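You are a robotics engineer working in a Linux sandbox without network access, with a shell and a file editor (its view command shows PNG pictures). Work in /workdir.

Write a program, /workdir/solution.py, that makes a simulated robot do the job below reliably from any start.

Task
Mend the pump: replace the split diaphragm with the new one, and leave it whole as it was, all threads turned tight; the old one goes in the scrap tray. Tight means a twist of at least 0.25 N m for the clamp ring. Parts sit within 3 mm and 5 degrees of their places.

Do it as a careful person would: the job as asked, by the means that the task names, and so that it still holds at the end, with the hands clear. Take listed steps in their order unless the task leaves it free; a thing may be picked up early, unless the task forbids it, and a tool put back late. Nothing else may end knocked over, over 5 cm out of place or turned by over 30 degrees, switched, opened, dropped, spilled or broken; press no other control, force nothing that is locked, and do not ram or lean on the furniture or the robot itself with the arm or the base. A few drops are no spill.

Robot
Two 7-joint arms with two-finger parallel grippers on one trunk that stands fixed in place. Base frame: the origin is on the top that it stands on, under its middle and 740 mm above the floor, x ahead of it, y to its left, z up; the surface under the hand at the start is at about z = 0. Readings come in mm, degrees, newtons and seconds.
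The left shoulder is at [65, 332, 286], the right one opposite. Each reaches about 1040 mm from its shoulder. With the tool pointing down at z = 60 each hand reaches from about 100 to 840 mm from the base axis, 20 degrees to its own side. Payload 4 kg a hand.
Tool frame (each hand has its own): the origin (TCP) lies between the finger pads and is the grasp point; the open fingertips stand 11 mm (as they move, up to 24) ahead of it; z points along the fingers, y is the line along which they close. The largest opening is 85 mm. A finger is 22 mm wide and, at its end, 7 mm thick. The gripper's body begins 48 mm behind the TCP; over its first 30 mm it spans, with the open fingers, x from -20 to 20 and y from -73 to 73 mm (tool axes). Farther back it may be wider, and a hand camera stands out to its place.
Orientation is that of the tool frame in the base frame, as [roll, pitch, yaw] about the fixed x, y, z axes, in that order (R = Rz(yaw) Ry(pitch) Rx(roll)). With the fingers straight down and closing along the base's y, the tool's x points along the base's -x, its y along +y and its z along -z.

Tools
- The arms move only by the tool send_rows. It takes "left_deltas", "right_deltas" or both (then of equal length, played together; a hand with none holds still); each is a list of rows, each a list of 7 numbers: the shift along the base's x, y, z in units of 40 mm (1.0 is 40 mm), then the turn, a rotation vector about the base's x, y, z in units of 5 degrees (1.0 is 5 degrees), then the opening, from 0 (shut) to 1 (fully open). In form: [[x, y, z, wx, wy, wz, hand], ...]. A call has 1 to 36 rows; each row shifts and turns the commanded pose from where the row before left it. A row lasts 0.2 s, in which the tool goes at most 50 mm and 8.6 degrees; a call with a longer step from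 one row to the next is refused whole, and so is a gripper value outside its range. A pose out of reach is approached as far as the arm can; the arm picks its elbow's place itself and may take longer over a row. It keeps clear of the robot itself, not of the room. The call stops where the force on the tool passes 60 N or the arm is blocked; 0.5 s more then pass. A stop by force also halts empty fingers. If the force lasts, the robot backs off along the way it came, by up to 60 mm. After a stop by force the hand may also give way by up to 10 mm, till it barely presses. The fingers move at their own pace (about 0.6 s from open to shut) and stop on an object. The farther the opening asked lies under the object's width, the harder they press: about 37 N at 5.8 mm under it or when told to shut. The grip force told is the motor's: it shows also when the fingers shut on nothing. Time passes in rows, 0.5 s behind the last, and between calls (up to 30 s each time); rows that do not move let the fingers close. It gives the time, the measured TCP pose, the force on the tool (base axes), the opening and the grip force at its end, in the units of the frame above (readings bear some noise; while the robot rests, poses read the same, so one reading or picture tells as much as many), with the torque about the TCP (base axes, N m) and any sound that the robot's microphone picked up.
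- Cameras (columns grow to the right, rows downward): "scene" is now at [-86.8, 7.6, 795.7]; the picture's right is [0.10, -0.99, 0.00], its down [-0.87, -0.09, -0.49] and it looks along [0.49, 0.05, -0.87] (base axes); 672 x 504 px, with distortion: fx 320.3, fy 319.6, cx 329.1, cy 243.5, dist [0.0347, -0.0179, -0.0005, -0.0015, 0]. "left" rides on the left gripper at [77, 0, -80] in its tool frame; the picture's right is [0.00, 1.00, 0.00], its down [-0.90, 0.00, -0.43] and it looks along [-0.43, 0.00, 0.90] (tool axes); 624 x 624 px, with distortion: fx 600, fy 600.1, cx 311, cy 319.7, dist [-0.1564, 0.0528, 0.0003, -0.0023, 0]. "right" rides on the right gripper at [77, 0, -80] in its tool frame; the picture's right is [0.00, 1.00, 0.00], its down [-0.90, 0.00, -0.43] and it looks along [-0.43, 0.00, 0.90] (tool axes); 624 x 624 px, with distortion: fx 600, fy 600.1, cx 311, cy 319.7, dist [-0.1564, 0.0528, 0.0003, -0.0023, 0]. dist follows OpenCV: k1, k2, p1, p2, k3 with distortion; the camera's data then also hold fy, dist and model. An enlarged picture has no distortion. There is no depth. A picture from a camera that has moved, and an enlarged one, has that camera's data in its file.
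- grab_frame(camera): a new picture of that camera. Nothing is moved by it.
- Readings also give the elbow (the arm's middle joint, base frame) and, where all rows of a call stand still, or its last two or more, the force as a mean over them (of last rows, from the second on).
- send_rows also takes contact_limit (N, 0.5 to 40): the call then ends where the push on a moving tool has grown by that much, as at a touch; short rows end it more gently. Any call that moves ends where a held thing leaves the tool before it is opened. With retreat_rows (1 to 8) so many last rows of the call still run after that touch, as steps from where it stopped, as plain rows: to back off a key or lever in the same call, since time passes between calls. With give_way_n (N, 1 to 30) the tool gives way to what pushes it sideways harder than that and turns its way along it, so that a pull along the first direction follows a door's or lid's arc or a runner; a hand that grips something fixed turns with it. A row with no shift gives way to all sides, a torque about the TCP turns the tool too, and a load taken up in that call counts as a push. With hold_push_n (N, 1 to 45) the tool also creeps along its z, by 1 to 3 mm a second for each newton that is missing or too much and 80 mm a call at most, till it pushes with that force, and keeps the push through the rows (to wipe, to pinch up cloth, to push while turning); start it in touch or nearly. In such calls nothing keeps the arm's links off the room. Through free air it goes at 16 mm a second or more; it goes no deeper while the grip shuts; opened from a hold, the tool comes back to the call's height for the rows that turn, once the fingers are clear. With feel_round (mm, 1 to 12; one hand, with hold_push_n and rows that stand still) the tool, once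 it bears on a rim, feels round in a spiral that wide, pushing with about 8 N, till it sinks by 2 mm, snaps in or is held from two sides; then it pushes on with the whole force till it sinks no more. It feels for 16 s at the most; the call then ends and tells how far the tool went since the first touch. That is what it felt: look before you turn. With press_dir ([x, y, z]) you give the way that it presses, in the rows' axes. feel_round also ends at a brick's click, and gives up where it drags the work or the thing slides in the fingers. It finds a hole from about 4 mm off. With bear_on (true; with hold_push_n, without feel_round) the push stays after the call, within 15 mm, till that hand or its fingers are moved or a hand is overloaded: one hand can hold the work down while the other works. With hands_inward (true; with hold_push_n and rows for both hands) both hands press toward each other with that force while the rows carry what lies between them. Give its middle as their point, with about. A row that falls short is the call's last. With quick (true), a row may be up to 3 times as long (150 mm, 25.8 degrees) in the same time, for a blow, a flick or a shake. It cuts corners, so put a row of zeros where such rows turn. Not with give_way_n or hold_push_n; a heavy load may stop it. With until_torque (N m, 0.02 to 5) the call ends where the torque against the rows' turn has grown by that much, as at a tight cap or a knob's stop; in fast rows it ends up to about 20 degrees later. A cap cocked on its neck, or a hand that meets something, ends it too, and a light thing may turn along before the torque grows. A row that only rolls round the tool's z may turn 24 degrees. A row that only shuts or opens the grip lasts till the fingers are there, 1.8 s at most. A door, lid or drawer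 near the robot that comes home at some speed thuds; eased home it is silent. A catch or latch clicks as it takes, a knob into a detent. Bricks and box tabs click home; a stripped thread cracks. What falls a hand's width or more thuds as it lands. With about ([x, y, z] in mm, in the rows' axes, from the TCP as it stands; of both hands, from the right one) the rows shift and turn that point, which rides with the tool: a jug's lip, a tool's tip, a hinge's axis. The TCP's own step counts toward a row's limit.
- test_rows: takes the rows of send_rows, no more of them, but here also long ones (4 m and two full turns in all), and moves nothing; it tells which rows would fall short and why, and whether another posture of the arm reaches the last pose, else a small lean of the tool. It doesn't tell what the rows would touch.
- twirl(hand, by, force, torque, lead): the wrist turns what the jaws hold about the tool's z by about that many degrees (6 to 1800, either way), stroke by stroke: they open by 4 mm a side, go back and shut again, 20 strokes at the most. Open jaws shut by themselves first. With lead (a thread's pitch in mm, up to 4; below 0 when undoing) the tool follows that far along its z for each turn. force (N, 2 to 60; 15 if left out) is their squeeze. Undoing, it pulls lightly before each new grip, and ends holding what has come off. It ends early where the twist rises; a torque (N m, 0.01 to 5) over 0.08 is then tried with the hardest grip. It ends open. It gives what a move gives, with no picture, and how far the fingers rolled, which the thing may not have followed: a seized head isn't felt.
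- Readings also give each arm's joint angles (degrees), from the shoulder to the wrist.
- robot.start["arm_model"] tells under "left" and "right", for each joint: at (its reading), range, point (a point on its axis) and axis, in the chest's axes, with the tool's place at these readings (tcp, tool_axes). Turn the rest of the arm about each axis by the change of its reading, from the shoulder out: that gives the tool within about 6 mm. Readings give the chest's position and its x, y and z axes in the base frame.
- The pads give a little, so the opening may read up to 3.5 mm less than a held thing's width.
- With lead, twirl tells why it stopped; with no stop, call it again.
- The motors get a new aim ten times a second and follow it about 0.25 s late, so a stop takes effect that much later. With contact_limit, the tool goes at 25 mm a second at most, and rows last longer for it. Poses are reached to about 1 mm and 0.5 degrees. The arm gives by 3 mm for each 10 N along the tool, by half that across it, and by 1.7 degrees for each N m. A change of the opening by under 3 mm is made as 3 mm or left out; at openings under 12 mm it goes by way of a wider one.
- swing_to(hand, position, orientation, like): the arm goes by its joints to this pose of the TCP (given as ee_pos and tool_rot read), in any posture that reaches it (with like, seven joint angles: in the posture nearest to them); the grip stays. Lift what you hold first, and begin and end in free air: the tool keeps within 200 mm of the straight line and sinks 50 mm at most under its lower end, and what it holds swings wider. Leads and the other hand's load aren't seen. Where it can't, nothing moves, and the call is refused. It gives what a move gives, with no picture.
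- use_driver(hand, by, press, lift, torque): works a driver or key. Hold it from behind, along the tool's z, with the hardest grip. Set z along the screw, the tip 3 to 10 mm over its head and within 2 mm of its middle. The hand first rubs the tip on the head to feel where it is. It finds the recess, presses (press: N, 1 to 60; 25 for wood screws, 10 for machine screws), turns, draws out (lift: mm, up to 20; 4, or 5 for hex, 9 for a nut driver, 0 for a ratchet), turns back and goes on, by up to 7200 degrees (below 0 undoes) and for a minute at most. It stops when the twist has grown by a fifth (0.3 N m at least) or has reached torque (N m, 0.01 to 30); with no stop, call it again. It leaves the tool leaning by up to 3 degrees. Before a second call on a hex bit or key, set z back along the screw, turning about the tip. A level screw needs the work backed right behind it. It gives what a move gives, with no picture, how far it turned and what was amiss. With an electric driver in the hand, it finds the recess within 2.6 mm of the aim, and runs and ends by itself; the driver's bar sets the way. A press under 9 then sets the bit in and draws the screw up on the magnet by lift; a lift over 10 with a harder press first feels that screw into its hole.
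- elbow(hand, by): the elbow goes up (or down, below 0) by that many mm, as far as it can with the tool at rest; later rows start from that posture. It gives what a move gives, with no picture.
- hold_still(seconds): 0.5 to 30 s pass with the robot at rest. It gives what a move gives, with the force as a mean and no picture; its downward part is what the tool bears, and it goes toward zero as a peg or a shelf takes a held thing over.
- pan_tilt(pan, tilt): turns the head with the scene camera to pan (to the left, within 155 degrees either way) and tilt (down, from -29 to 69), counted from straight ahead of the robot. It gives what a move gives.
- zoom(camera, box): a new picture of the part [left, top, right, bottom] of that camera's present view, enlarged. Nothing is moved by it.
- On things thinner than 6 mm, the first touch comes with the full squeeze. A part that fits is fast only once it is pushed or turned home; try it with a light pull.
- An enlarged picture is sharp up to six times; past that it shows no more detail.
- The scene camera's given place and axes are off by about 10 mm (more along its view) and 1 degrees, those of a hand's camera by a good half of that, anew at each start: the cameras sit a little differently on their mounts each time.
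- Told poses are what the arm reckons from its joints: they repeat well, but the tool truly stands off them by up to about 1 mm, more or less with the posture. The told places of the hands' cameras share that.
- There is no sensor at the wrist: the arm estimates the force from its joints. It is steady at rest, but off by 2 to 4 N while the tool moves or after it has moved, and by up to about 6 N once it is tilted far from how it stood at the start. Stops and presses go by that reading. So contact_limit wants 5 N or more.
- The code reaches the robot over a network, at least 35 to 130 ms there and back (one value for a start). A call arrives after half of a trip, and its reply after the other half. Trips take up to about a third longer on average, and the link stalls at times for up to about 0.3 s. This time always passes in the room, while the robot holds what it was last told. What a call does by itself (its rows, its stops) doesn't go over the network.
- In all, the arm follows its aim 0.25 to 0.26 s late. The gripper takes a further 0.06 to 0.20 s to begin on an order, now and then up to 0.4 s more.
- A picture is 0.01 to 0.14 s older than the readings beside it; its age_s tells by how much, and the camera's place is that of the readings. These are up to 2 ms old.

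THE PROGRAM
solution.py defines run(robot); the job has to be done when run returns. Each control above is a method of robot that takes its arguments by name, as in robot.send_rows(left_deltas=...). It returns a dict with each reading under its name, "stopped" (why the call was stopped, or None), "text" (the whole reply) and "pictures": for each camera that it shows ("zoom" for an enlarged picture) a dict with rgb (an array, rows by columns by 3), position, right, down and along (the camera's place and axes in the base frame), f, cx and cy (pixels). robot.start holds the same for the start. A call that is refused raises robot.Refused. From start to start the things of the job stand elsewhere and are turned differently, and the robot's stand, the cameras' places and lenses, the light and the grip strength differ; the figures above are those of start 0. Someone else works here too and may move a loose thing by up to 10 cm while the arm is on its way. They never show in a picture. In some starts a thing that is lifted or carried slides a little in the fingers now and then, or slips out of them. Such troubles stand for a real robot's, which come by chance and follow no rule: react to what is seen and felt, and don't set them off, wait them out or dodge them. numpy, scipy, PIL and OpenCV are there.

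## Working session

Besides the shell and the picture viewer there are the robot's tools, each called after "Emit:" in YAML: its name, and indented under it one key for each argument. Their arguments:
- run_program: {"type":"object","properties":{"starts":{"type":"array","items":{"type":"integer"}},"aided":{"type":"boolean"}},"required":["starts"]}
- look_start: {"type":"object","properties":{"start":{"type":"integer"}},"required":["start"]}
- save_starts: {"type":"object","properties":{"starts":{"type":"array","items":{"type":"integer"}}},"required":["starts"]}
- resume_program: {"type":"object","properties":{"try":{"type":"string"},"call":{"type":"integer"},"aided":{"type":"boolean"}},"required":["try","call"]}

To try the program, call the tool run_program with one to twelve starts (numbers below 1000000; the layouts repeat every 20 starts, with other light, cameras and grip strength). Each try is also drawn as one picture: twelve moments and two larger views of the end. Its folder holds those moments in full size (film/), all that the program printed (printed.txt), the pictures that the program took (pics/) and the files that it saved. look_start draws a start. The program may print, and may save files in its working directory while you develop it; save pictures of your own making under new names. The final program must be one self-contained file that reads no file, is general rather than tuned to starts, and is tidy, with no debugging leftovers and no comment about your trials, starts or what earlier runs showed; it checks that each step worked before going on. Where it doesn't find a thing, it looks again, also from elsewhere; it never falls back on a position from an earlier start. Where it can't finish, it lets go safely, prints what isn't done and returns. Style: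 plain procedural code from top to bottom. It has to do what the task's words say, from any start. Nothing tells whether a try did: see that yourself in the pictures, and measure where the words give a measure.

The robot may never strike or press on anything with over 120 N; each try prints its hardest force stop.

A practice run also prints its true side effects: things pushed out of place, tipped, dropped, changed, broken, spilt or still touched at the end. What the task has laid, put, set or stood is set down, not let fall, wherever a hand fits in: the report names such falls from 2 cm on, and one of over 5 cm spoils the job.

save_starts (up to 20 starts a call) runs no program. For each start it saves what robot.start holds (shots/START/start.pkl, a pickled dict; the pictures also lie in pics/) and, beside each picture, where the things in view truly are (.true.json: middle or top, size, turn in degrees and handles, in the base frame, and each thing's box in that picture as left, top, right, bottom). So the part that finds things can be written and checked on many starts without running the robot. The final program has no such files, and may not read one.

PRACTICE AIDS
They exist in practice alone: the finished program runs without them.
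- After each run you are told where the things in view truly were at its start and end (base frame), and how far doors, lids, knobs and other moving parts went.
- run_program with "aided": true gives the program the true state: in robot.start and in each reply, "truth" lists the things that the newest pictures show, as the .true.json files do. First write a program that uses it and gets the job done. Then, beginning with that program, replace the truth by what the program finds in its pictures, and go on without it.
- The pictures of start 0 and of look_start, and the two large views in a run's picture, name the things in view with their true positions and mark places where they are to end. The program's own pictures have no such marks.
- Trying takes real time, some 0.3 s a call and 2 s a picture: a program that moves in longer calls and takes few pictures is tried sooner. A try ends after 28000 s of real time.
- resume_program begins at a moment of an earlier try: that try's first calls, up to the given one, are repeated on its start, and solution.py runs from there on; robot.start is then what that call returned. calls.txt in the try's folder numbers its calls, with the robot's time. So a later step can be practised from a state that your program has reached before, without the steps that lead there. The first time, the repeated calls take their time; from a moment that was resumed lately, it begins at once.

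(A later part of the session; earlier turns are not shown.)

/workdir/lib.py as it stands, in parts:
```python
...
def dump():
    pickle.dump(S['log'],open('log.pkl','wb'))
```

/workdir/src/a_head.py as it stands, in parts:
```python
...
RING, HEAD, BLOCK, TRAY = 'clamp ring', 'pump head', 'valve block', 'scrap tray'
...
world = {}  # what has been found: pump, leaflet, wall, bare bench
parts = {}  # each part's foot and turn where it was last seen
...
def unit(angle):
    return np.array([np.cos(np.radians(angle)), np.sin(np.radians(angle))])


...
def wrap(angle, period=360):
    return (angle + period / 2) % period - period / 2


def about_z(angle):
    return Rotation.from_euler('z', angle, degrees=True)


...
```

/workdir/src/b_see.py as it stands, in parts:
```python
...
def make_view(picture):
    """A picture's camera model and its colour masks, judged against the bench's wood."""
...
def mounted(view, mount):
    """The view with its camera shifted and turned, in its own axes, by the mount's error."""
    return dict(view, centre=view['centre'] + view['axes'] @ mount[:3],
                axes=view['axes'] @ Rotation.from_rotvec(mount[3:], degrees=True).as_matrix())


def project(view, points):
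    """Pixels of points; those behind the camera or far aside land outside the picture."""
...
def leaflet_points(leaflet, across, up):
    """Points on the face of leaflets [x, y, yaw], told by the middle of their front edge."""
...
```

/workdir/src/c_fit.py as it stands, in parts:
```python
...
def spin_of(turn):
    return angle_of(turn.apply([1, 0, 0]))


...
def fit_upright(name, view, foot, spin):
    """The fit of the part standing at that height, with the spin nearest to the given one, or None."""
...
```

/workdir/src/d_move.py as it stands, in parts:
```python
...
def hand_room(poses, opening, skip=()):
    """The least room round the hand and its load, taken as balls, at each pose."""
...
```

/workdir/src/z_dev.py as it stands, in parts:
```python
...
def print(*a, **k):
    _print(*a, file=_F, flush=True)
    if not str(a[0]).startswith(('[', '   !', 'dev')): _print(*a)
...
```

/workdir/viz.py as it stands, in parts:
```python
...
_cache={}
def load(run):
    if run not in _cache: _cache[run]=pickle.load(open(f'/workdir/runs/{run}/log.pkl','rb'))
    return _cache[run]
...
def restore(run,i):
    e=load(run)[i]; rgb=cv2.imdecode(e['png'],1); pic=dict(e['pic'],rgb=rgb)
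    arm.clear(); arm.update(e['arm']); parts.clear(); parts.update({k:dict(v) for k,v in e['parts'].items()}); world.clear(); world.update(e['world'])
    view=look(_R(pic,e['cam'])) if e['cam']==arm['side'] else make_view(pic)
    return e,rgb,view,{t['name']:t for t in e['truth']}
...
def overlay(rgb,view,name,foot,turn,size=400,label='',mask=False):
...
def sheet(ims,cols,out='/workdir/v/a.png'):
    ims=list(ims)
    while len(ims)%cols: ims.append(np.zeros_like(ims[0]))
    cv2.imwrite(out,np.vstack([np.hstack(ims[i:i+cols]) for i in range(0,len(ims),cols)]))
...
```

```bash
cd /workdir; ls runs/025_start306 runs/025_start306/pics | head -120; cat runs/025_start306/printed.txt; cat src/z_dev.py; cat t14.py viz.py rep2.sh
```

```text
runs/025_start306:
calls.txt
dev.txt
film
film.png
log.pkl
pics
printed.txt
solution.py

runs/025_start306/pics:
000_left.json
000_left.png
000_right.json
000_right.png
000_scene.json
000_scene.png
006_left.json
006_left.png
009_left.json
009_left.png
013_left.json
013_left.png
016_left.json
016_left.png
020_left.json
020_left.png
023_left.json
023_left.png
027_left.json
027_left.png
032_left.json
032_left.png
088_left.json
088_left.png
093_left.json
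093_left.png
111_left.json
111_left.png
115_left.json
115_left.png
119_left.json
119_left.png
124_left.json
124_left.png
128_left.json
128_left.png
133_left.json
133_left.png
137_left.json
137_left.png
141_left.json
141_left.png
146_left.json
146_left.png
150_left.json
150_left.png
154_left.json
154_left.png
159_left.json
159_left.png
163_left.json
163_left.png
167_left.json
167_left.png
171_left.json
171_left.png
176_left.json
176_left.png
180_left.json
180_left.png
181_scene.json
181_scene.png
186_left.json
186_left.png
190_left.json
190_left.png
194_left.json
194_left.png
199_left.json
199_left.png
203_left.json
203_left.png
204_scene.json
204_scene.png
208_left.json
208_left.png
212_left.json
212_left.png
213_scene.json
213_scene.png
217_left.json
217_left.png
221_left.json
221_left.png
222_scene.json
222_scene.png
226_left.json
226_left.png
230_left.json
230_left.png
235_left.json
235_left.png
239_left.json
239_left.png
243_left.json
243_left.png
247_left.json
247_left.png
251_left.json
251_left.png
256_left.json
256_left.png
260_left.json
260_left.png
264_left.json
264_left.png
268_left.json
268_left.png
269_scene.json
Trying again: the valve block was not found.
Trying again: the valve block was not found.
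Stopped: the valve block was not found. Not done: take off the valve block; lay the split diaphragm in the scrap tray; put in the new diaphragm; put in the valve block; put in the pump head; put in the clamp ring; tighten the clamp ring.
calls 900 pics 218 clock 1218.4 real 907


# ======== DEV ========
import pickle as _pk, time as _tm, traceback as _tb
np.set_printoptions(precision=1, suppress=True, linewidth=200)
_SEED = 0; _PDROP = 0; _KINDS = ['pump', 'pump', 'carry']
_LOG = []; _T = {}; _FITS = []
_F = open('dev.txt', 'w'); _print = print
def print(*a, **k):
    _print(*a, file=_F, flush=True)
    if not str(a[0]).startswith(('[', '   !', 'dev')): _print(*a)
class _Proxy:
    def __init__(s, r): s.r = r; s.start = r.start; s.Refused = r.Refused; s.n = 0; s.calls = 0; s.eat(r.start)
    def eat(s, rep):
        t = rep.get('truth') or []
        t = t if isinstance(t, list) else t['things']
        for o in t: _T[o['name']] = o
        _T['_now'] = [o['name'] for o in t]
        return t
    def __getattr__(s, k):
        def f(**kw):
            try: rep = getattr(s.r, k)(**kw)
            except s.Refused as e: print('   !refused', k, str(e)[:300]); raise
            s.calls += 1; _T['_call'] = s.calls
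            if k == 'test_rows':
                if 'fall short' in rep['text']: print('[test]', rep['text'][rep['text'].find('('):][:100])
                return rep
            if rep.get('pictures'):
                t = s.eat(rep)
                for c, p in rep['pictures'].items():
                    _LOG.append(dict(cam=c, pic={a: b for a, b in p.items() if a != 'rgb'}, png=cv2.imencode('.png', p['rgb'])[1], truth=t, call=s.calls,
                        stack=[x.name for x in _tb.extract_stack()[-6:-1]], arm={a: (b if a != 'reply' else {x: y for x, y in b.items() if x not in ('pictures', 'arm_model')}) for a, b in arm.items()},
                        parts={a: {x: y for x, y in b.items() if x != 'view'} for a, b in parts.items()}, world={a: b for a, b in world.items() if a not in ('bench', 'margins')}))
            ex = [l[:150] for l in rep['text'].split('\n') if l.startswith(('heard', 'out of', 'row ')) or 'reach' in l]
            if ex: print('   !', s.calls, k, ex)
            if rep.get('stopped') and (not (kw.get('contact_limit') or kw.get('until_torque')) or 'left the' in rep['stopped'] or 'slip' in rep['stopped']): print('   !stop', s.calls, rep['stopped'][:200])
            return rep
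        return f
def _cmp(name, foot, turn):
    o = _T.get(name)
    if name not in _T['_now']: return ''
    per = PARTS[name]['period']
    return f" | err {middle_of(name, foot, turn) - o['centre']} spin {wrap(spin_of(turn) - o['yaw'], per) if per else 0:.1f} T tilt {o['tilt']} z {o['foot_top_z'][0]} yaw {o['yaw']}"
def _wrap(fn, say):
    g = globals()
    if fn not in g: return
    old = g[fn]
    def new(*a, **k):
        r = old(*a, **k)
        try:
            t = say(r, *a, **k)
            if t: print(f"[{_T.get('_call')}|{len(_LOG)-1}] {fn}", t)
        except Exception as e: print('dev', fn, repr(e))
        return r
    g[fn] = new
_wrap('solve_mount', lambda r, s: f"n={len(s)} bolts={[len(x['bolts']) for x in s]} {np.array2string(r[0], precision=2)} err {r[1]:.2f}" + (f" truth {_T[HEAD]['centre']} {_T[HEAD]['yaw']}" if HEAD in _T else ''))
_wrap('park', lambda r, rb: f"{arm['side']} {arm['aim']} j {reading('joint angles')}")
_wrap('untwist_arm', lambda r, rb: f"{arm['side']} {arm['aim']} j {reading('joint angles')}")
_wrap('locate', lambda r, rb, n, *a, **k: f"{n} {parts[n]['foot']} tilt {tilt_of(parts[n]['turn']):.0f} fit {parts[n].get('outline', -1):.2f} m{parts[n].get('marks', -1):.1f}" + _cmp(n, parts[n]['foot'], parts[n]['turn']))
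_wrap('grasp', lambda r, rb, n, *a, **k: f"{n} {r} aim {arm['aim']} gap {reading('finger_gap')} {reading('grasp_force')}")
_wrap('check_load', lambda r, rb, *a, **k: f"{arm['held']} {r} {arm['load_foot']} tilt {tilt_of(load_pose()[1]):.1f} fits {[(round(float(f['outline']), 2), round(float(f['marks']), 1), round(float(tilt_of(f['turn'])), 1)) for f in _FITS[-2:]]} {_FITS[-1]['foot'] - _FITS[-2]['foot']}" + (_cmp(arm['held'], *load_pose()) if arm['held'] else ''))
_wrap('lower', lambda r, rb, *a, **k: f"{arm['held']} {r} foot {load_pose()[0] - np.r_[world['pump'], 0]} F {reading('ft_force')} at {reading('ee_pos')[:2] - arm['aim'][:2]}")
_wrap('turn_ring', lambda r, rb, *a, **k: f"{a[0]:.0f} {(r or '')[:17]} aim {arm['aim'][2:4]} M {reading('moment')[2]} F {reading('ft_force')} j7 {reading('joint angles')[6]}")
_wrap('look_closely', lambda r, rb, n: None if r else f'{n} FAILED')
_wrap('fit_part', lambda r, *a, **k: _FITS.append(r))
_wrap('look_from_all_sides', lambda r, rb, n: f"{n} {r} fits {[(round(float(f['outline']), 2), round(float(f['marks']), 1), round(float(tilt_of(f['turn'])))) for f in _FITS[-6:]]}")
_wrap('set_down', lambda r, rb, p, l: f"{r} pose {p} j {reading('joint angles')} model {joint_angles(p)}")
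_wrap('close_on', lambda r, rb, w, *a: None if r and not (a and a[0] > 0.5) else f"{r} {w} gap {arm['gap']} {reading('grasp_force')}")
_wrap('travel', lambda r, rb, g, *a, **k: None if r else f"False {g} from {arm['aim']}")
_DROP = {}
_pick = pick_up
def pick_up(robot, name):
    ok = _pick(robot, name)
    _DROP.setdefault(('n', name), 0); _DROP['n', name] += 1
    if ok and _DROP.get(name) == _DROP['n', name]:
        rng = _DROP['rng']; kind = rng.choice(_KINDS)
        if kind == 'carry':
            _DROP['armed'] = name
            return ok
        if kind == 'tip':
            spots = free_spots(); rng.shuffle(spots)
            lean = -rng.uniform(75, 115)
            cands = [np.r_[s[:2], 75, bearing(s) + w, l] for l in (lean, -85, -70) for s in spots for w in rng.permutation([-90, 90, -60, 60, -120, 120])]
            pose = next((p for p in cands if reachable(p) and hand_room(p, 60)[0] > 15 and find_route(robot, p, 110) is not None), None)
        elif kind == 'pump':
            pose = np.r_[world['pump'] + rng.uniform(5, 60) * unit(rng.uniform(0, 360)), PARTS[name]['entry'] + 14 + PARTS[name]['hold'], bearing(world['pump']) + rng.uniform(-120, 120), 0]
        if pose is not None and travel(robot, pose, 110):
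            o = arm['opening']; set_opening(robot, arm['gap'] + 14); follow(robot, [arm['aim']] * 4); set_opening(robot, o)
            print('[dev drop]', name, kind, pose, still_held())
            if kind == 'tip': travel(robot, np.r_[arm['aim'][:2], max(arm['aim'][2], 150), arm['aim'][3], 0])
        else: print('[dev nodrop]', name, pose)
        return arm['held'] is not None
    return ok
class _Dropper:
    def __init__(s, r): s.r = r; s.start = r.start; s.Refused = r.Refused
    def __getattr__(s, k): return getattr(s.r, k)
    def send_rows(s, **kw):
        key = arm['side'] + '_deltas'; rows = kw[key]
        if not (_DROP.get('armed') and _DROP['armed'] == arm.get('held') and len(kw) == 1 and np.abs(np.array(rows)[:, :2]).sum() > 1.5): return s.r.send_rows(**kw)
        name = _DROP.pop('armed'); k = int(_DROP['rng'].integers(0, max(1, len(rows) - 4))); o = rows[0][6]
        rows = [list(r) for r in rows[:k + 4]]
        for r in rows[k:]: r[6] = min(1, (arm['gap'] + 12) / 85)
        s.r.send_rows(**{key: rows}); rep = s.r.send_rows(**{key: [[0] * 6 + [o]] * 2})
        print('[dev drop]', name, 'carry', k, rep[arm['side'] + '_ee_pos'][2], distance(rep[arm['side'] + '_ee_pos'], world['pump']))
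        return dict(rep, stopped='the held thing left the tool')
_run = run
def run(robot):
    p = _Proxy(robot); t0 = _tm.time()
    rng = _DROP['rng'] = np.random.default_rng(_SEED + int(abs(sum(robot.start['left_ee_pos']) + sum(robot.start['right_ee_pos'])) * 10))
    for n in (RING, HEAD, BLOCK, OLD, NEW):
        if rng.random() < _PDROP: _DROP[n] = 1 if n in (OLD, NEW) else int(rng.integers(1, 3))
    try: _run(_Dropper(p))
    except Exception: print(_tb.format_exc()[-900:])
    finally:
        _pk.dump(_LOG, open('log.pkl', 'wb')); print('calls', p.calls, 'pics', len(_LOG), 'clock', arm.get('reply', {}).get('clock'), 'real', round(_tm.time() - t0))
from viz import *
ims=[]
for a in sys.argv[1:]:
    run,idx,n=a.split(':'); n=globals()[n]
    for i in map(int,idx.split(',')):
        e,rgb,view,T=restore(run,i); im=bright(rgb)
        c,_=cv2.findContours(view['masks'][n].astype(np.uint8),cv2.RETR_LIST,cv2.CHAIN_APPROX_NONE); cv2.drawContours(im,c,-1,(255,0,255),2)
        if n in parts: cv2.circle(im,tuple(project(view,parts[n]['foot']).astype(int)),6,(0,255,255),-1)
        im=cv2.resize(im,(300,300),interpolation=cv2.INTER_AREA); cv2.putText(im,f"{run[-3:]}:{i} {e['stack'][-5][:14]}",(4,14),0,0.45,(0,0,255),1); ims.append(im)
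sheet(ims,4)
import pickle, sys
exec(open('/workdir/src/a_head.py').read())
for _f in ('b_see','c_fit','d_move','e_survey','f_job'): exec(open(f'/workdir/src/{_f}.py').read())
np.set_printoptions(precision=1, suppress=True, linewidth=200)
_cache={}
def load(run):
    if run not in _cache: _cache[run]=pickle.load(open(f'/workdir/runs/{run}/log.pkl','rb'))
    return _cache[run]
class _R:
    def __init__(s,pic,cam): s.pic=pic; s.cam=cam
    def grab_frame(s,camera): return {'pictures':{camera:s.pic}}
def restore(run,i):
    e=load(run)[i]; rgb=cv2.imdecode(e['png'],1); pic=dict(e['pic'],rgb=rgb)
    arm.clear(); arm.update(e['arm']); parts.clear(); parts.update({k:dict(v) for k,v in e['parts'].items()}); world.clear(); world.update(e['world'])
    view=look(_R(pic,e['cam'])) if e['cam']==arm['side'] else make_view(pic)
    return e,rgb,view,{t['name']:t for t in e['truth']}
def bright(rgb):
    im=rgb[:,:,::-1].copy(); return np.clip(im*(150/np.percentile(im,70)),0,255).astype(np.uint8)
def overlay(rgb,view,name,foot,turn,size=400,label='',mask=False):
    im=bright(rgb)
    if mask: im[view['masks'][name]]=(im[view['masks'][name]]*0.4+np.array([0,150,0])).astype(np.uint8)
    mid=middle_of(name,foot,turn); seen=evidence(view,name,mid)
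    c,_=cv2.findContours(view['fingers'].astype(np.uint8),cv2.RETR_LIST,cv2.CHAIN_APPROX_NONE); cv2.drawContours(im,c,-1,(255,255,0),1)
    if seen:
        g=outline_gaps(seen,name,foot,turn)
        px=project(view,view['centre']+100*np.c_[seen['outline'],np.ones(len(g))]@view['axes'].T)
        for q,d in zip(px,g): cv2.circle(im,(int(round(q[0])),int(round(q[1]))),1,(0,255,0) if abs(d)<0.6+PARTS[name]['radius']/60 else (255,0,255),-1)
        for q in seen['mark_pixels']: cv2.circle(im,(int(round(q[0])),int(round(q[1]))),2,(0,255,255),-1)
    for s in solids(name):
        for q in project(view,turn.apply(s)+foot): cv2.circle(im,(int(round(q[0])),int(round(q[1]))),0,(255,255,255),-1)
    h=int(min(311,max(60,1.7*PARTS[name]['radius']*600/np.linalg.norm(mid-view['centre']))))
    c=np.clip(project(view,mid).astype(int),h,623-h); im=cv2.resize(im[c[1]-h:c[1]+h,c[0]-h:c[0]+h],(size,size),interpolation=cv2.INTER_CUBIC)
    cv2.putText(im,label,(4,14),0,0.45,(0,0,255),1); return im
def sheet(ims,cols,out='/workdir/v/a.png'):
    ims=list(ims)
    while len(ims)%cols: ims.append(np.zeros_like(ims[0]))
    cv2.imwrite(out,np.vstack([np.hstack(ims[i:i+cols]) for i in range(0,len(ims),cols)]))
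def tfoot(t): return np.r_[t['centre'][:2],t['foot_top_z'][0]]
#!/bin/sh
for d in "$@"; do echo "== $d"; grep -E 'dev drop|^   !|False|FAILED|Stopped|Trying|solve_m|Trace|Error|dev |tilt ([1-9][0-9]+) |not clear' $d/dev.txt | grep -v "heard: thud" | sed -E 's/ fits \[.*//; s/; the commanded.*//; s/approached as far as the arm can//; s/ j \[.*//; s/ spin [-0-9.]+ T/ T/; s/ yaw [-0-9.]+//; s/ +/ /g' | cut -c1-150; done
```

```bash
cd /workdir; wc runs/025_start306/dev.txt; cut -c1-220 runs/025_start306/dev.txt | head -150
```

```text
  93 1394 8407 runs/025_start306/dev.txt
[None|-1] untwist_arm right [370.2  64.8 338.4 180.   -0. ] j [ 51.8  26.6   0.1  66.   -0.1  87.4 128.4]
[2|-1] park right [ 255.9 -141.1  390.   172.6    0. ] j [ 43.8  -5.7   0.1  96.6   0.   89.1 128.9]
[2|-1] untwist_arm left [367.2 484.7 323.5 180.   -0. ] j [  -0.5    4.9   29.2   98.9   -2.4   76.9 -149.9]
[23|6] solve_mount n=7 bolts=[3, 4, 2, 3, 2, 3, 4] [  -5.98    2.48   -3.78   -0.04   -0.11    0.54  480.11  509.53 -135.06] err 0.12 truth [481.0, 509.0, 123.0] 45.0
[27|7] locate clamp ring [480.2 509.1  92. ] tilt 0 fit 0.99 m0.0 | err [-0.8  0.1  0. ] spin 0.0 T tilt 0 z 92.0 yaw 45.0
[31|7] grasp clamp ring True aim [480.2 509.1 114.  -90.1   0. ] gap 58.1 39.8
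[34|7] turn_ring 233  aim [115.3 143.2] M -0.14 F [0.3 1.1 0.4] j7 -88.1
[40|7] turn_ring 240  aim [116.6 143.2] M -0.18 F [ 2.3 -3.2 -0.7] j7 -88.5
[46|7] turn_ring 240  aim [117.9 143.2] M -0.29 F [ 1.2 -3.2  0.8] j7 -88.7
[52|7] turn_ring 240  aim [119.2 143.2] M -0.23 F [ 1.5 -3.3  0.7] j7 -89.3
[58|7] turn_ring 240  aim [120.5 143.2] M -0.04 F [ 2.5 -2.6 -0.6] j7 -89.1
[64|7] lower clamp ring True foot [  50.2 -139.8   -0.2] F [ 0.  -0.7  1.4] at [ 0.3 -0.4]
[66|7] set_down True pose [529.8 370.3  22.3 124.7  -0. ] j [ 20.1  42.5  39.6 100.7 -34.4  49.4 -89.7] model [  4.7  43.4   0.  102.3   0.   34.3 120. ]
[71|8] locate clamp ring [528.7 370.3   0. ] tilt 0 fit 1.00 m0.0 | err [-1.3  0.3  0. ] spin 0.0 T tilt 0 z 0.0 yaw 140.0
[75|9] locate pump head [479.3 510.4 100. ] tilt 0 fit 0.89 m1.0 | err [-0.7  0.4  0. ] spin -0.6 T tilt 0 z 100.0 yaw 46.0
[79|9] grasp pump head True aim [479.3 510.4 129.  -89.6   0. ] gap 42.2 39.9
[84|9] lower pump head True foot [ -60.1 -139.7   -0.1] F [-1.2 -1.8  2.5] at [-0.1 -0.1]
[86|9] set_down True pose [420.  369.5  28.9 -98.9  -0. ] j [-18.3  28.7 -15.8 119.8  13.6  33.2  91.8] model [   6.    35.     0.   123.4    0.    21.6 -104.9]
[91|10] locate pump head [418.9 369.5   0. ] tilt 0 fit 0.99 m1.0 | err [-1.1  0.5  0. ] spin -0.4 T tilt 0 z 0.0 yaw 38.0
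[107|14] look_from_all_sides valve block False fits [(0.75, 1.0, 0), (0.55, 0.4, 24), (0.75, 1.0, 0), (0.45, 0.1, 134), (0.77, 0.0, 157), (0.85, 0.1, 176)]
[107|14] look_closely valve block FAILED
[127|19] look_from_all_sides valve block False fits [(0.49, 0.0, 98), (0.23, 0.0, 47), (0.44, 0.0, 82), (0.17, 0.0, 151), (0.44, 0.0, 103), (0.41, 0.0, 98)]
[127|19] look_closely valve block FAILED
[147|24] look_from_all_sides valve block False fits [(0.33, 0.0, 76), (0.39, 0.0, 71), (0.36, 0.0, 87), (0.43, 0.0, 108), (0.37, 0.0, 106), (0.29, 0.0, 108)]
[147|24] look_closely valve block FAILED
[173|31] look_from_all_sides valve block False fits [(0.43, 0.0, 108), (0.37, 0.0, 106), (0.29, 0.0, 108), (0.19, 0.0, 0), (0.19, 0.0, 0), (0.19, 0.0, 0)]
[173|31] look_closely valve block FAILED
[182|34] look_closely valve block FAILED
[191|37] look_closely valve block FAILED
[200|40] look_closely valve block FAILED
[208|42] look_closely valve block FAILED
[228|47] look_from_all_sides valve block False fits [(0.14, 0.0, 25), (0.17, 0.0, 47), (0.21, 0.0, 115), (0.15, 0.0, 149), (0.21, 0.0, 115), (0.15, 0.0, 158)]
[228|47] look_closely valve block FAILED
[258|55] look_from_all_sides valve block False fits [(0.21, 0.0, 35), (0.42, 0.0, 74), (0.47, 0.0, 84), (0.16, 0.0, 101), (0.17, 0.0, 149), (0.18, 0.0, 150)]
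[258|55] look_closely valve block FAILED
[280|61] look_from_all_sides valve block False fits [(0.27, 0.0, 36), (0.26, 0.0, 46), (0.42, 0.0, 105), (0.43, 0.0, 105), (0.43, 0.0, 104), (0.31, 0.0, 132)]
[280|61] look_closely valve block FAILED
[290|64] look_closely valve block FAILED
[311|70] look_from_all_sides valve block False fits [(0.27, 0.0, 49), (0.45, 0.0, 75), (0.45, 0.0, 105), (0.41, 0.0, 107), (0.44, 0.0, 103), (0.27, 0.0, 148)]
[311|70] look_closely valve block FAILED
   !stop 368 stopped in row 4 (left hand): the force on the tool passed its limit at 69 N (the readings are from after the stop); the commanded pose is now the measured one
[368|83] travel False [-168.2  360.7  250.   173.     0. ] from [ -7.3 548.8 247.8 105.   -3.8]
Trying again: the valve block was not found.
[411|94] solve_mount n=7 bolts=[4, 3, 3, 3, 4, 3, 3] [   0.27   -0.29   -0.27   -0.09   -0.05    0.02  480.23  509.64 -135.07] err 0.09 truth [420.0, 369.0, 23.0] 38.0
[431|99] look_from_all_sides valve block False fits [(0.41, 0.0, 107), (0.44, 0.0, 103), (0.27, 0.0, 148), (0.19, 0.0, 0), (0.17, 0.0, 0), (0.23, 0.0, 0)]
[431|99] look_closely valve block FAILED
[451|104] look_from_all_sides valve block False fits [(0.19, 0.0, 0), (0.17, 0.0, 0), (0.23, 0.0, 0), (0.16, 0.0, 0), (0.16, 0.0, 0), (0.17, 0.0, 0)]
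[451|104] look_closely valve block FAILED
[464|108] look_closely valve block FAILED
[473|111] look_closely valve block FAILED
[482|114] look_closely valve block FAILED
[491|117] look_closely valve block FAILED
[499|119] look_closely valve block FAILED
[516|124] look_closely valve block FAILED
[525|127] look_closely valve block FAILED
[534|130] look_closely valve block FAILED
[576|141] look_closely valve block FAILED
[584|143] look_closely valve block FAILED
[605|148] look_closely valve block FAILED
[613|150] look_closely valve block FAILED
[629|154] look_closely valve block FAILED
[637|156] look_closely valve block FAILED
[645|158] look_closely valve block FAILED
[654|159] travel False [-15.6 552.7 250.  110.1   0. ] from [  1.6 549.  250.  107.3  -1.1]
   !stop 663 stopped in row 11 (left hand): the force on the tool passed its limit at 61 N (the readings are from after the stop); the commanded pose is now the measured one
[663|160] travel False [-168.2  360.7  250.   173.     0. ] from [-10.2 541.9 275.9 130.3  -7.5]
[test] (row 11: the arm would meet the robot's body; short by 112.0 mm and 42.0 degrees; another posture of
[test] (row 11: the arm would meet the robot's body; short by 112.0 mm and 42.0 degrees; another posture of
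   !stop 668 stopped in row 8 (left hand): the force on the tool passed its limit at 62 N (the readings are from after the stop); the commanded pose is now the measured one
[668|160] travel False [170.    0.  250.   62.6   0. ] from [-11.8 538.  275.5 128.2  -6.7]
   ! 672 send_rows ["left hand out of reach, approached as far as the arm can: row 20 (row 20: the arm would meet the robot's body; short by 1.0 mm and 8.0 degrees)"]
[672|160] travel False [ -22.5  113.9  250.  -141.9    0. ] from [-102.   334.7  275.5  -66.1   -3.5]
Trying again: the valve block was not found.
[698|167] solve_mount n=7 bolts=[4, 3, 3, 4, 4, 4, 3] [  -6.08    2.19   -3.95   -0.1    -0.06    0.4   480.1   509.54 -134.93] err 0.09 truth [420.0, 369.0, 23.0] 38.0
[724|175] look_closely valve block FAILED
[733|178] look_closely valve block FAILED
[742|181] look_closely valve block FAILED
[751|184] look_closely valve block FAILED
[791|194] look_from_all_sides valve block False fits [(0.16, 0.0, 0), (0.16, 0.0, 0), (0.17, 0.0, 0), (0.24, 0.0, 0), (0.24, 0.0, 0), (0.24, 0.0, 0)]
[791|194] look_closely valve block FAILED
[811|199] look_from_all_sides valve block False fits [(0.15, 0.0, 24), (0.42, 0.0, 79), (0.15, 0.0, 83), (0.47, 0.0, 84), (0.44, 0.0, 102), (0.42, 0.0, 100)]
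[811|199] look_closely valve block FAILED
[831|204] look_from_all_sides valve block False fits [(0.19, 0.0, 39), (0.44, 0.0, 70), (0.44, 0.0, 99), (0.46, 0.0, 107), (0.46, 0.0, 110), (0.42, 0.0, 98)]
[831|204] look_closely valve block FAILED
   !stop 846 stopped in row 14 (left hand): the arm was blocked; the commanded pose is now the measured one
[846|207] travel False [307.7 476.8  88.5 -90.1   0. ] from [321.5 491.  250.  -37.1   0. ]
[851|208] look_closely valve block FAILED
   !stop 889 stopped in row 10 (left hand): the arm was blocked (hand on something outside); the commanded pose is now the measured one
[889|216] travel False [621.1 646.7 250.  164.5   0. ] from [-100.5  446.6  318.6  165.2   -5.2]
   !stop 892 stopped in row 18 (left hand): the force on the tool passed its limit at 60 N (the readings are from after the stop); the commanded pose is now the measured one
[892|216] travel False [-15.6 552.7 250.  110.1   0. ] from [ -3.7 555.6 285.7 104.7  -4.7]
Stopped: the valve block was not found. Not done: take off the valve block; lay the split diaphragm in the scrap tray; put in the new diaphragm; put in the valve block; put in the pump head; put in the clamp ring; tighte
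calls 900 pics 218 clock 1218.4 real 907
```

```bash
cd /workdir; cat t11.py; python3 t14.py 025_start306:11,12,13,14,15,16,17,18:BLOCK
```

```text
from viz import *
ims=[]
for a in sys.argv[1:]:
    run,i,n=a.split(':'); n=globals()[n]
    e,rgb,view,T=restore(run,int(i))
    f=fit_upright(n,view,parts[n]['foot'],spin_of(parts[n]['turn']))
    ims.append(overlay(rgb,view,n,f['foot'],f['turn'],size=330,label=a+' %.2f'%f['outline']))
sheet(ims,4)
```

View /workdir/runs/025_start306/film.png

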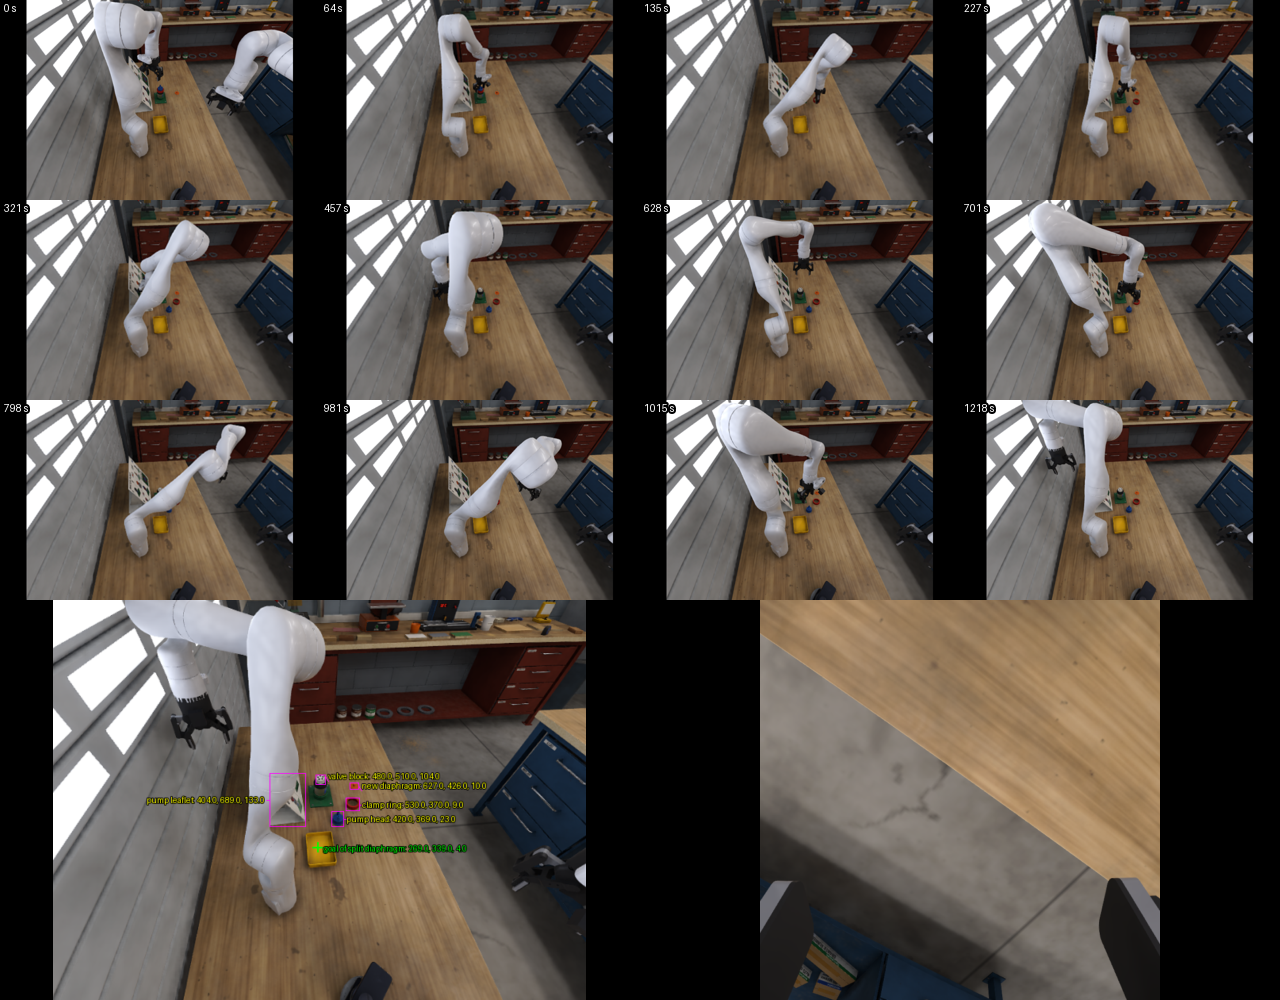

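View /workdir/v/a.png

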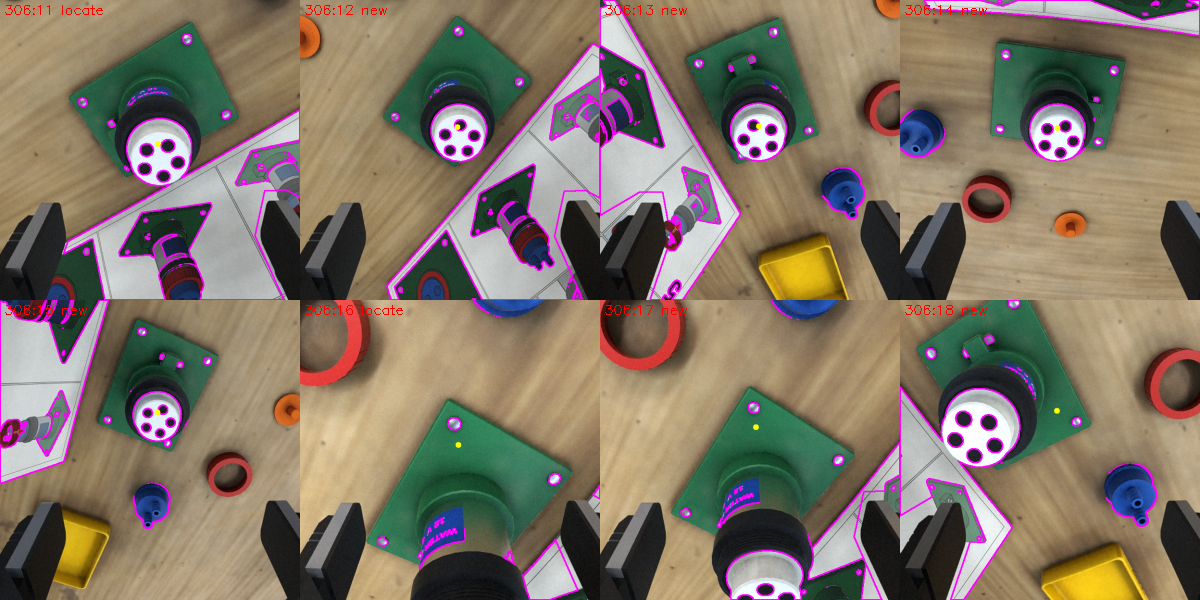

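```bash
cd /workdir; cat > t15.py <<'E'
from viz import *
e,rgb,view,T=restore('025_start306',11)
print(world['leaflet'], world['pump'])
n,l=world['wall']; print(np.degrees(np.arctan2(n[1],n[0])), l)
for p in ([-7.3,548.8,247.8,105,-3.8],[-10.2,541.9,275.9,130.3,-7.5],[-100.5,446.6,318.6,165,-5]):
    p=np.array(p); print(hand_room(p,85), (l-p[:2]@n))
print({k:(v['centre'],v.get('yaw')) for k,v in T.items()})
f=fit_upright(BLOCK,view,parts[BLOCK]['foot'],spin_of(parts[BLOCK]['turn'])); print(f)
ims=[overlay(rgb,view,BLOCK,f['foot'],f['turn'],size=500)]
e=load('025_start306')
im=cv2.imread('runs/025_start306/pics/000_scene.png'); ims.append(cv2.resize(im,(666,500)))
cv2.imwrite('v/a.png',np.hstack(ims))
E
python3 t15.py
```

```text
[341.8 481.2   0. ] [480.1 509.5]
[ 65.  70.  75.  80.  85.  90.  95. 100. 105. 110. 115.] [1190.  1142.5 1086.2 1021.7  949.5  870.   809.2  779.2  744.8  704.7  659.3]
[44.7] [695.7 629.2 558.  482.6 403.4 321.2 261.8 237.5 212.8 186.5 158.8]
[56.9] [703.2 636.7 565.4 489.9 410.5 328.1 268.4 243.7 218.7 192.  163.8]
[113.9] [827.7 757.2 680.9 599.4 513.3 423.4 355.5 321.9 287.4 250.7 212. ]Traceback (most recent call last):
  File "/workdir/t15.py", line 7, in <module>
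    print({k:(v['centre'],v.get('yaw')) for k,v in T.items()})
              ~^^^^^^^^^^
KeyError: 'centre'
```

```bash
cd /workdir; cat > t15.py <<'E'
from viz import *
import json
def start_views(run):
    out=[]
    for c in ('scene','left','right'):
        j=json.load(open(f'runs/{run}/pics/000_{c}.json')); rgb=cv2.imread(f'runs/{run}/pics/000_{c}.png')[:,:,::-1]
        out.append((j,rgb))
    return out
run='025_start306'
sv=start_views(run); print(sv[0][0].keys())
for i in range(0,8): print(i, load(run)[i]['world'].get('leaflet'))
print([t for t in load(run)[0]['truth'] if 'leaf' in t['name']])
ims=[cv2.resize(r[:,:,::-1],(400,400)) for j,r in sv]+[cv2.resize(cv2.imdecode(load(run)[i]['png'],1)[:,:,::-1],(400,400)) for i in range(5)]
sheet(ims,4)
E
python3 t15.py
```

```text
dict_keys(['position', 'right', 'down', 'along', 'f', 'cx', 'cy', 'fy', 'dist', 'model', 'age_s'])
0 None
1 None
2 None
3 None
4 None
5 None
6 None
7 [341.8 481.2   0. ]
[{'name': 'pump leaflet', 'centre': [405.0, 689.0, 133.0], 'size': [420.0, 193.0, 265.0], 'yaw': 48.0, 'tilt': 0, 'foot_top_z': [0.0, 265.0]}]
```

View /workdir/v/a.png

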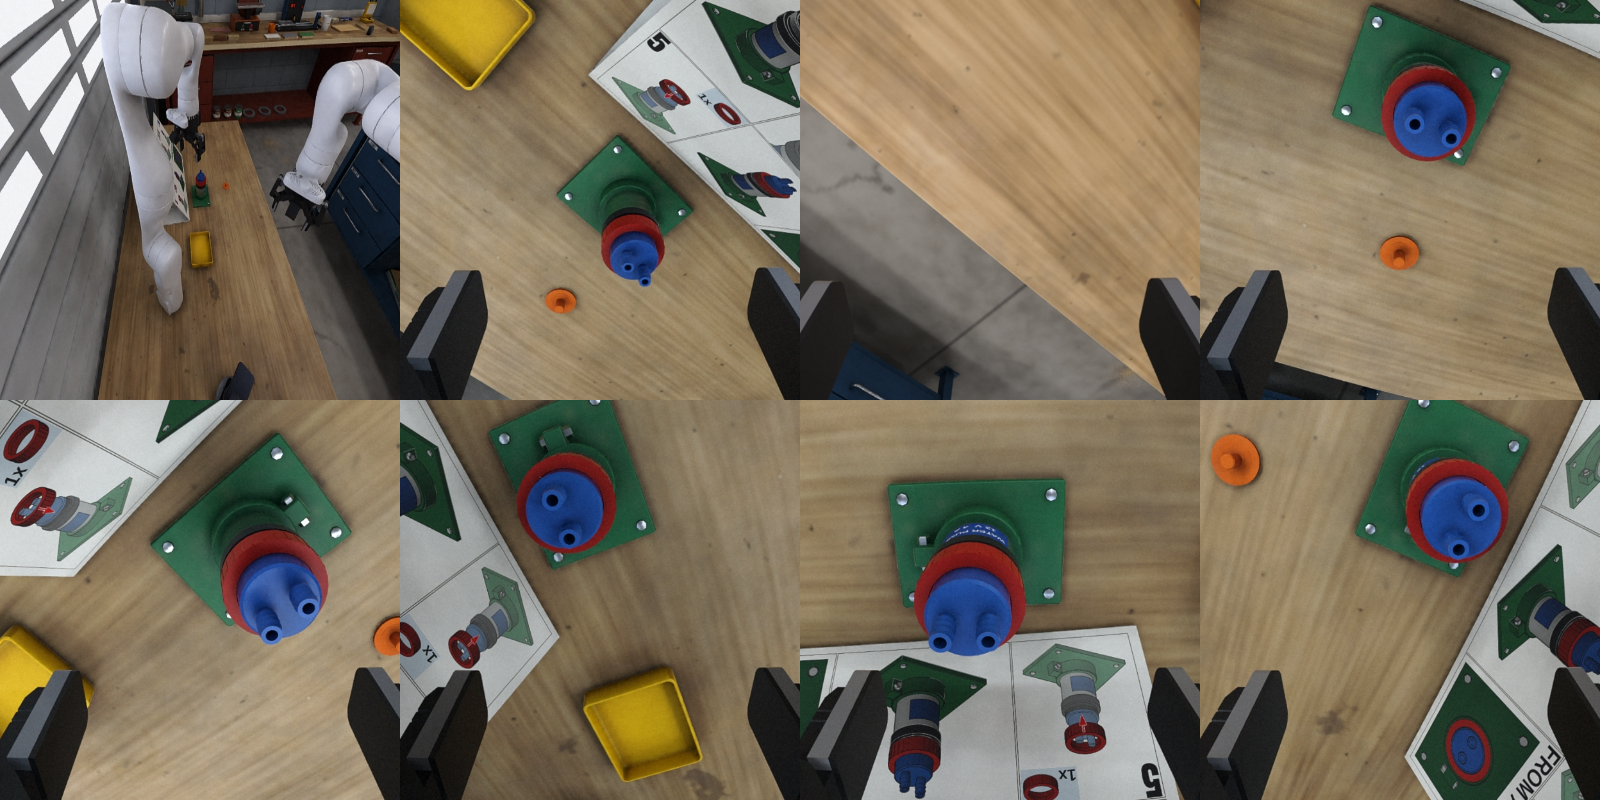

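```bash
cd /workdir; cat > t16.py <<'E'
from viz import *
import json, glob, os, viz
def start_views(run):
    out=[]
    for c in ('scene','left','right'):
        j=json.load(open(f'runs/{run}/pics/000_{c}.json')); j['rgb']=cv2.imread(f'runs/{run}/pics/000_{c}.png')[:,:,::-1]
        out.append(j)
    return out
data={}
for d in sorted(glob.glob('runs/0[12]*')):
    run=os.path.basename(d)
    if not os.path.exists(d+'/log.pkl') or int(run[:3])<14: continue
    try: L=load(run)
    except Exception as ex: continue
    viz._cache.clear()
    tl=[t for e in L[:12] for t in e['truth'] if 'leaf' in t['name']]
    close=[e for e in L[:8] if 'measure_pump' in e['stack']]
    after=[e for e in L if 'measure_pump' not in e['stack'] and 'yaw' in e['world']]
    if not tl or not close or not after or not os.path.exists(d+'/pics/000_scene.json'): continue
    t=tl[0]; true=np.r_[np.array(t['centre'][:2])-96.5*unit(t['yaw']+90),t['yaw']]
    w=after[0]['world']; f=w.get('leaflet'); f0=close[0]['world'].get('leaflet')
    err=lambda f: None if f is None else np.r_[about_z(-true[2]).apply(np.r_[f[:2]-true[:2],0])[:2],wrap(f[2]-true[2])].round()
    rel=np.r_[about_z(-true[2]).apply(np.r_[w['pump']-true[:2],0])[:2],wrap(w['yaw']-true[2],180)].round()
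    bad=f is None or abs(err(f)).max()>12
    if bad or f0 is None or abs(err(f0)).max()>20: print(run,'first',err(f0),'then',err(f),'pump rel',rel)
    data[run]=dict(true=true,pump=w['pump'],rel=rel,close=[(e['pic'],e['png']) for e in close],mount=after[0]['arm']['mount'])
print(len(data)); R=np.array([v['rel'] for v in data.values()]); print(R.min(0),R.max(0))
pickle.dump(data,open('leafdata.pkl','wb'))
E
python3 t16.py
```

```text
015_start15 first [20.  3.  1.] then [13. -0.  0.] pump rel [ -3. -99.  13.]
015_start4 first [ -2. -26.   6.] then [ -2. -26.   6.] pump rel [ -54. -171.    3.]
015_start8 first [16. -1.  0.] then [14.  1. -1.] pump rel [ -70. -200.   -2.]
016_start27 first [35. 14.  1.] then [ 9. -1.  1.] pump rel [  27. -162.    5.]
016_start29 first [-8. 24. -0.] then [-8. 26. -0.] pump rel [  54. -166.  -11.]
016_start33 first [45. 36.  1.] then [12.  8. -1.] pump rel [-73. -65.  -0.]
016_start35 first [-11. -39.  10.] then [-11. -39.  10.] pump rel [ -4. -99.  13.]
016_start38 first [ 8. 38.  2.] then [ 7. 36.  2.] pump rel [ -70. -134.    4.]
019_start21 first [16.  5. -2.] then [13.  2. -1.] pump rel [  57. -122.   -5.]
019_start24 first [13.  7.  2.] then [13.  9.  1.] pump rel [ -56. -172.    3.]
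020_start28 first [18. -9.  1.] then [18. -3. -1.] pump rel [ -70. -200.   -2.]
022_start202 first [  7. -13.   5.] then [  7. -13.   5.] pump rel [ -89. -138.   -2.]
022_start203 first [17.  3.  1.] then [17.  3.  1.] pump rel [ -46. -142.    8.]
022_start204 first [ -2. -16.   5.] then [ -2. -16.   5.] pump rel [ -55. -171.    3.]
022_start208 first [13. -6.  4.] then [13. -6.  4.] pump rel [ -71. -199.   -2.]
022_start210 first [ 3. 22. -1.] then [7. 3. 4.] pump rel [  74. -141.   -7.]
022_start212 first [13.  6.  2.] then [13.  6.  2.] pump rel [ -23. -179.    3.]
023_start212 first [13.  6.  2.] then [13.  6.  2.] pump rel [ -23. -179.    3.]
023_start215 first [-9.  4.  5.] then [-14.   4.   4.] pump rel [ -3. -99.  13.]
023_start219 first [-2. 39. -0.] then [-2. 39. -0.] pump rel [ 127. -179.    2.]
023_start226 first [-27. -13.   3.] then [17.  3.  1.] pump rel [-83. -81.  -3.]
024_start219 first [-2. 39. -0.] then [-2. 39. -0.] pump rel [ 127. -179.    2.]
024_start231 first [-19.   7.  -2.] then [-19.   7.  -2.] pump rel [  43. -171.  -13.]
024_start232 first [ -2. -24.   2.] then [ -2. -24.   2.] pump rel [ -23. -180.    3.]
024_start239 first [-22. -14.   1.] then [-22. -14.   1.] pump rel [ 128. -179.    2.]
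024_start243 first [ -7. -25.   0.] then [ -7. -25.  -0.] pump rel [ -46. -142.    8.]
025_start300 first [  3. -15.   1.] then [  3. -15.   1.] pump rel [ -31. -117.   16.]
025_start301 first [15. -0. -0.] then [15.  1. -1.] pump rel [  57. -122.   -5.]
025_start303 first [ 9. -8.  1.] then [14.  1.  1.] pump rel [ -46. -142.    8.]
025_start304 first [ -3. -15.   3.] then [  3. -13.   3.] pump rel [ -53. -171.    3.]
025_start306 first None then [-197.    4.  -48.] pump rel [-83. -79.  -3.]
025_start307 first [15.  3.  2.] then [15.  3.  2.] pump rel [  27. -162.    5.]
025_start308 first [18. 21. -1.] then [17. 15.  1.] pump rel [ -70. -199.   -2.]
025_start309 first [  8. -19.   2.] then [  5. -19.   2.] pump rel [  53. -167.  -11.]
80
[ -90. -200.  -13.] [151. -65.  16.]
```

```bash
cd /workdir; cat > t15.py <<'E'
from viz import *
e,rgb,view,T=restore('025_start306',11)
f=fit_upright(BLOCK,view,parts[BLOCK]['foot'],spin_of(parts[BLOCK]['turn'])); print(f)
ims=[overlay(rgb,view,BLOCK,f['foot'],f['turn'],size=500)]
D=pickle.load(open('leafdata.pkl','rb'))
# rectified faces
for run in ('025_start300','025_start303'):
    d=D[run]; acc=np.zeros((310,430,3)); cnt=np.zeros((310,430,1))
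    a,u=np.meshgrid(np.arange(-215,215.),np.arange(305,-5,-1.))
    pts=leaflet_points(d['true'],a.ravel(),u.ravel())
    for pic,png in d['close']:
        rgb=cv2.imdecode(png,1); v=mounted(make_view(dict(pic,rgb=rgb)),d['mount'])
        px=project(v,pts).astype(np.float32).reshape(310,430,2)
        im=cv2.remap(rgb,px[...,0],px[...,1],1); ok=((px>0)&(px<623)).all(-1)&(px[...,1]<420)
        acc+=im*ok[...,None]; cnt+=ok[...,None]
    ims.append(cv2.resize((acc/np.maximum(cnt,1)).astype(np.uint8)[:,:,::-1],(694,500)))
cv2.imwrite('v/a.png',np.hstack(ims))
E
python3 t15.py
```

```text
{'foot': array([479.6, 510. ,  92. ]), 'turn': Rotation.from_matrix(array([[-0.2,  1. ,  0. ],
                            [-1. , -0.2, -0. ],
                            [-0. ,  0. ,  1. ]])), 'outline': np.float64(0.1875), 'marks': np.float64(1.0)}
```

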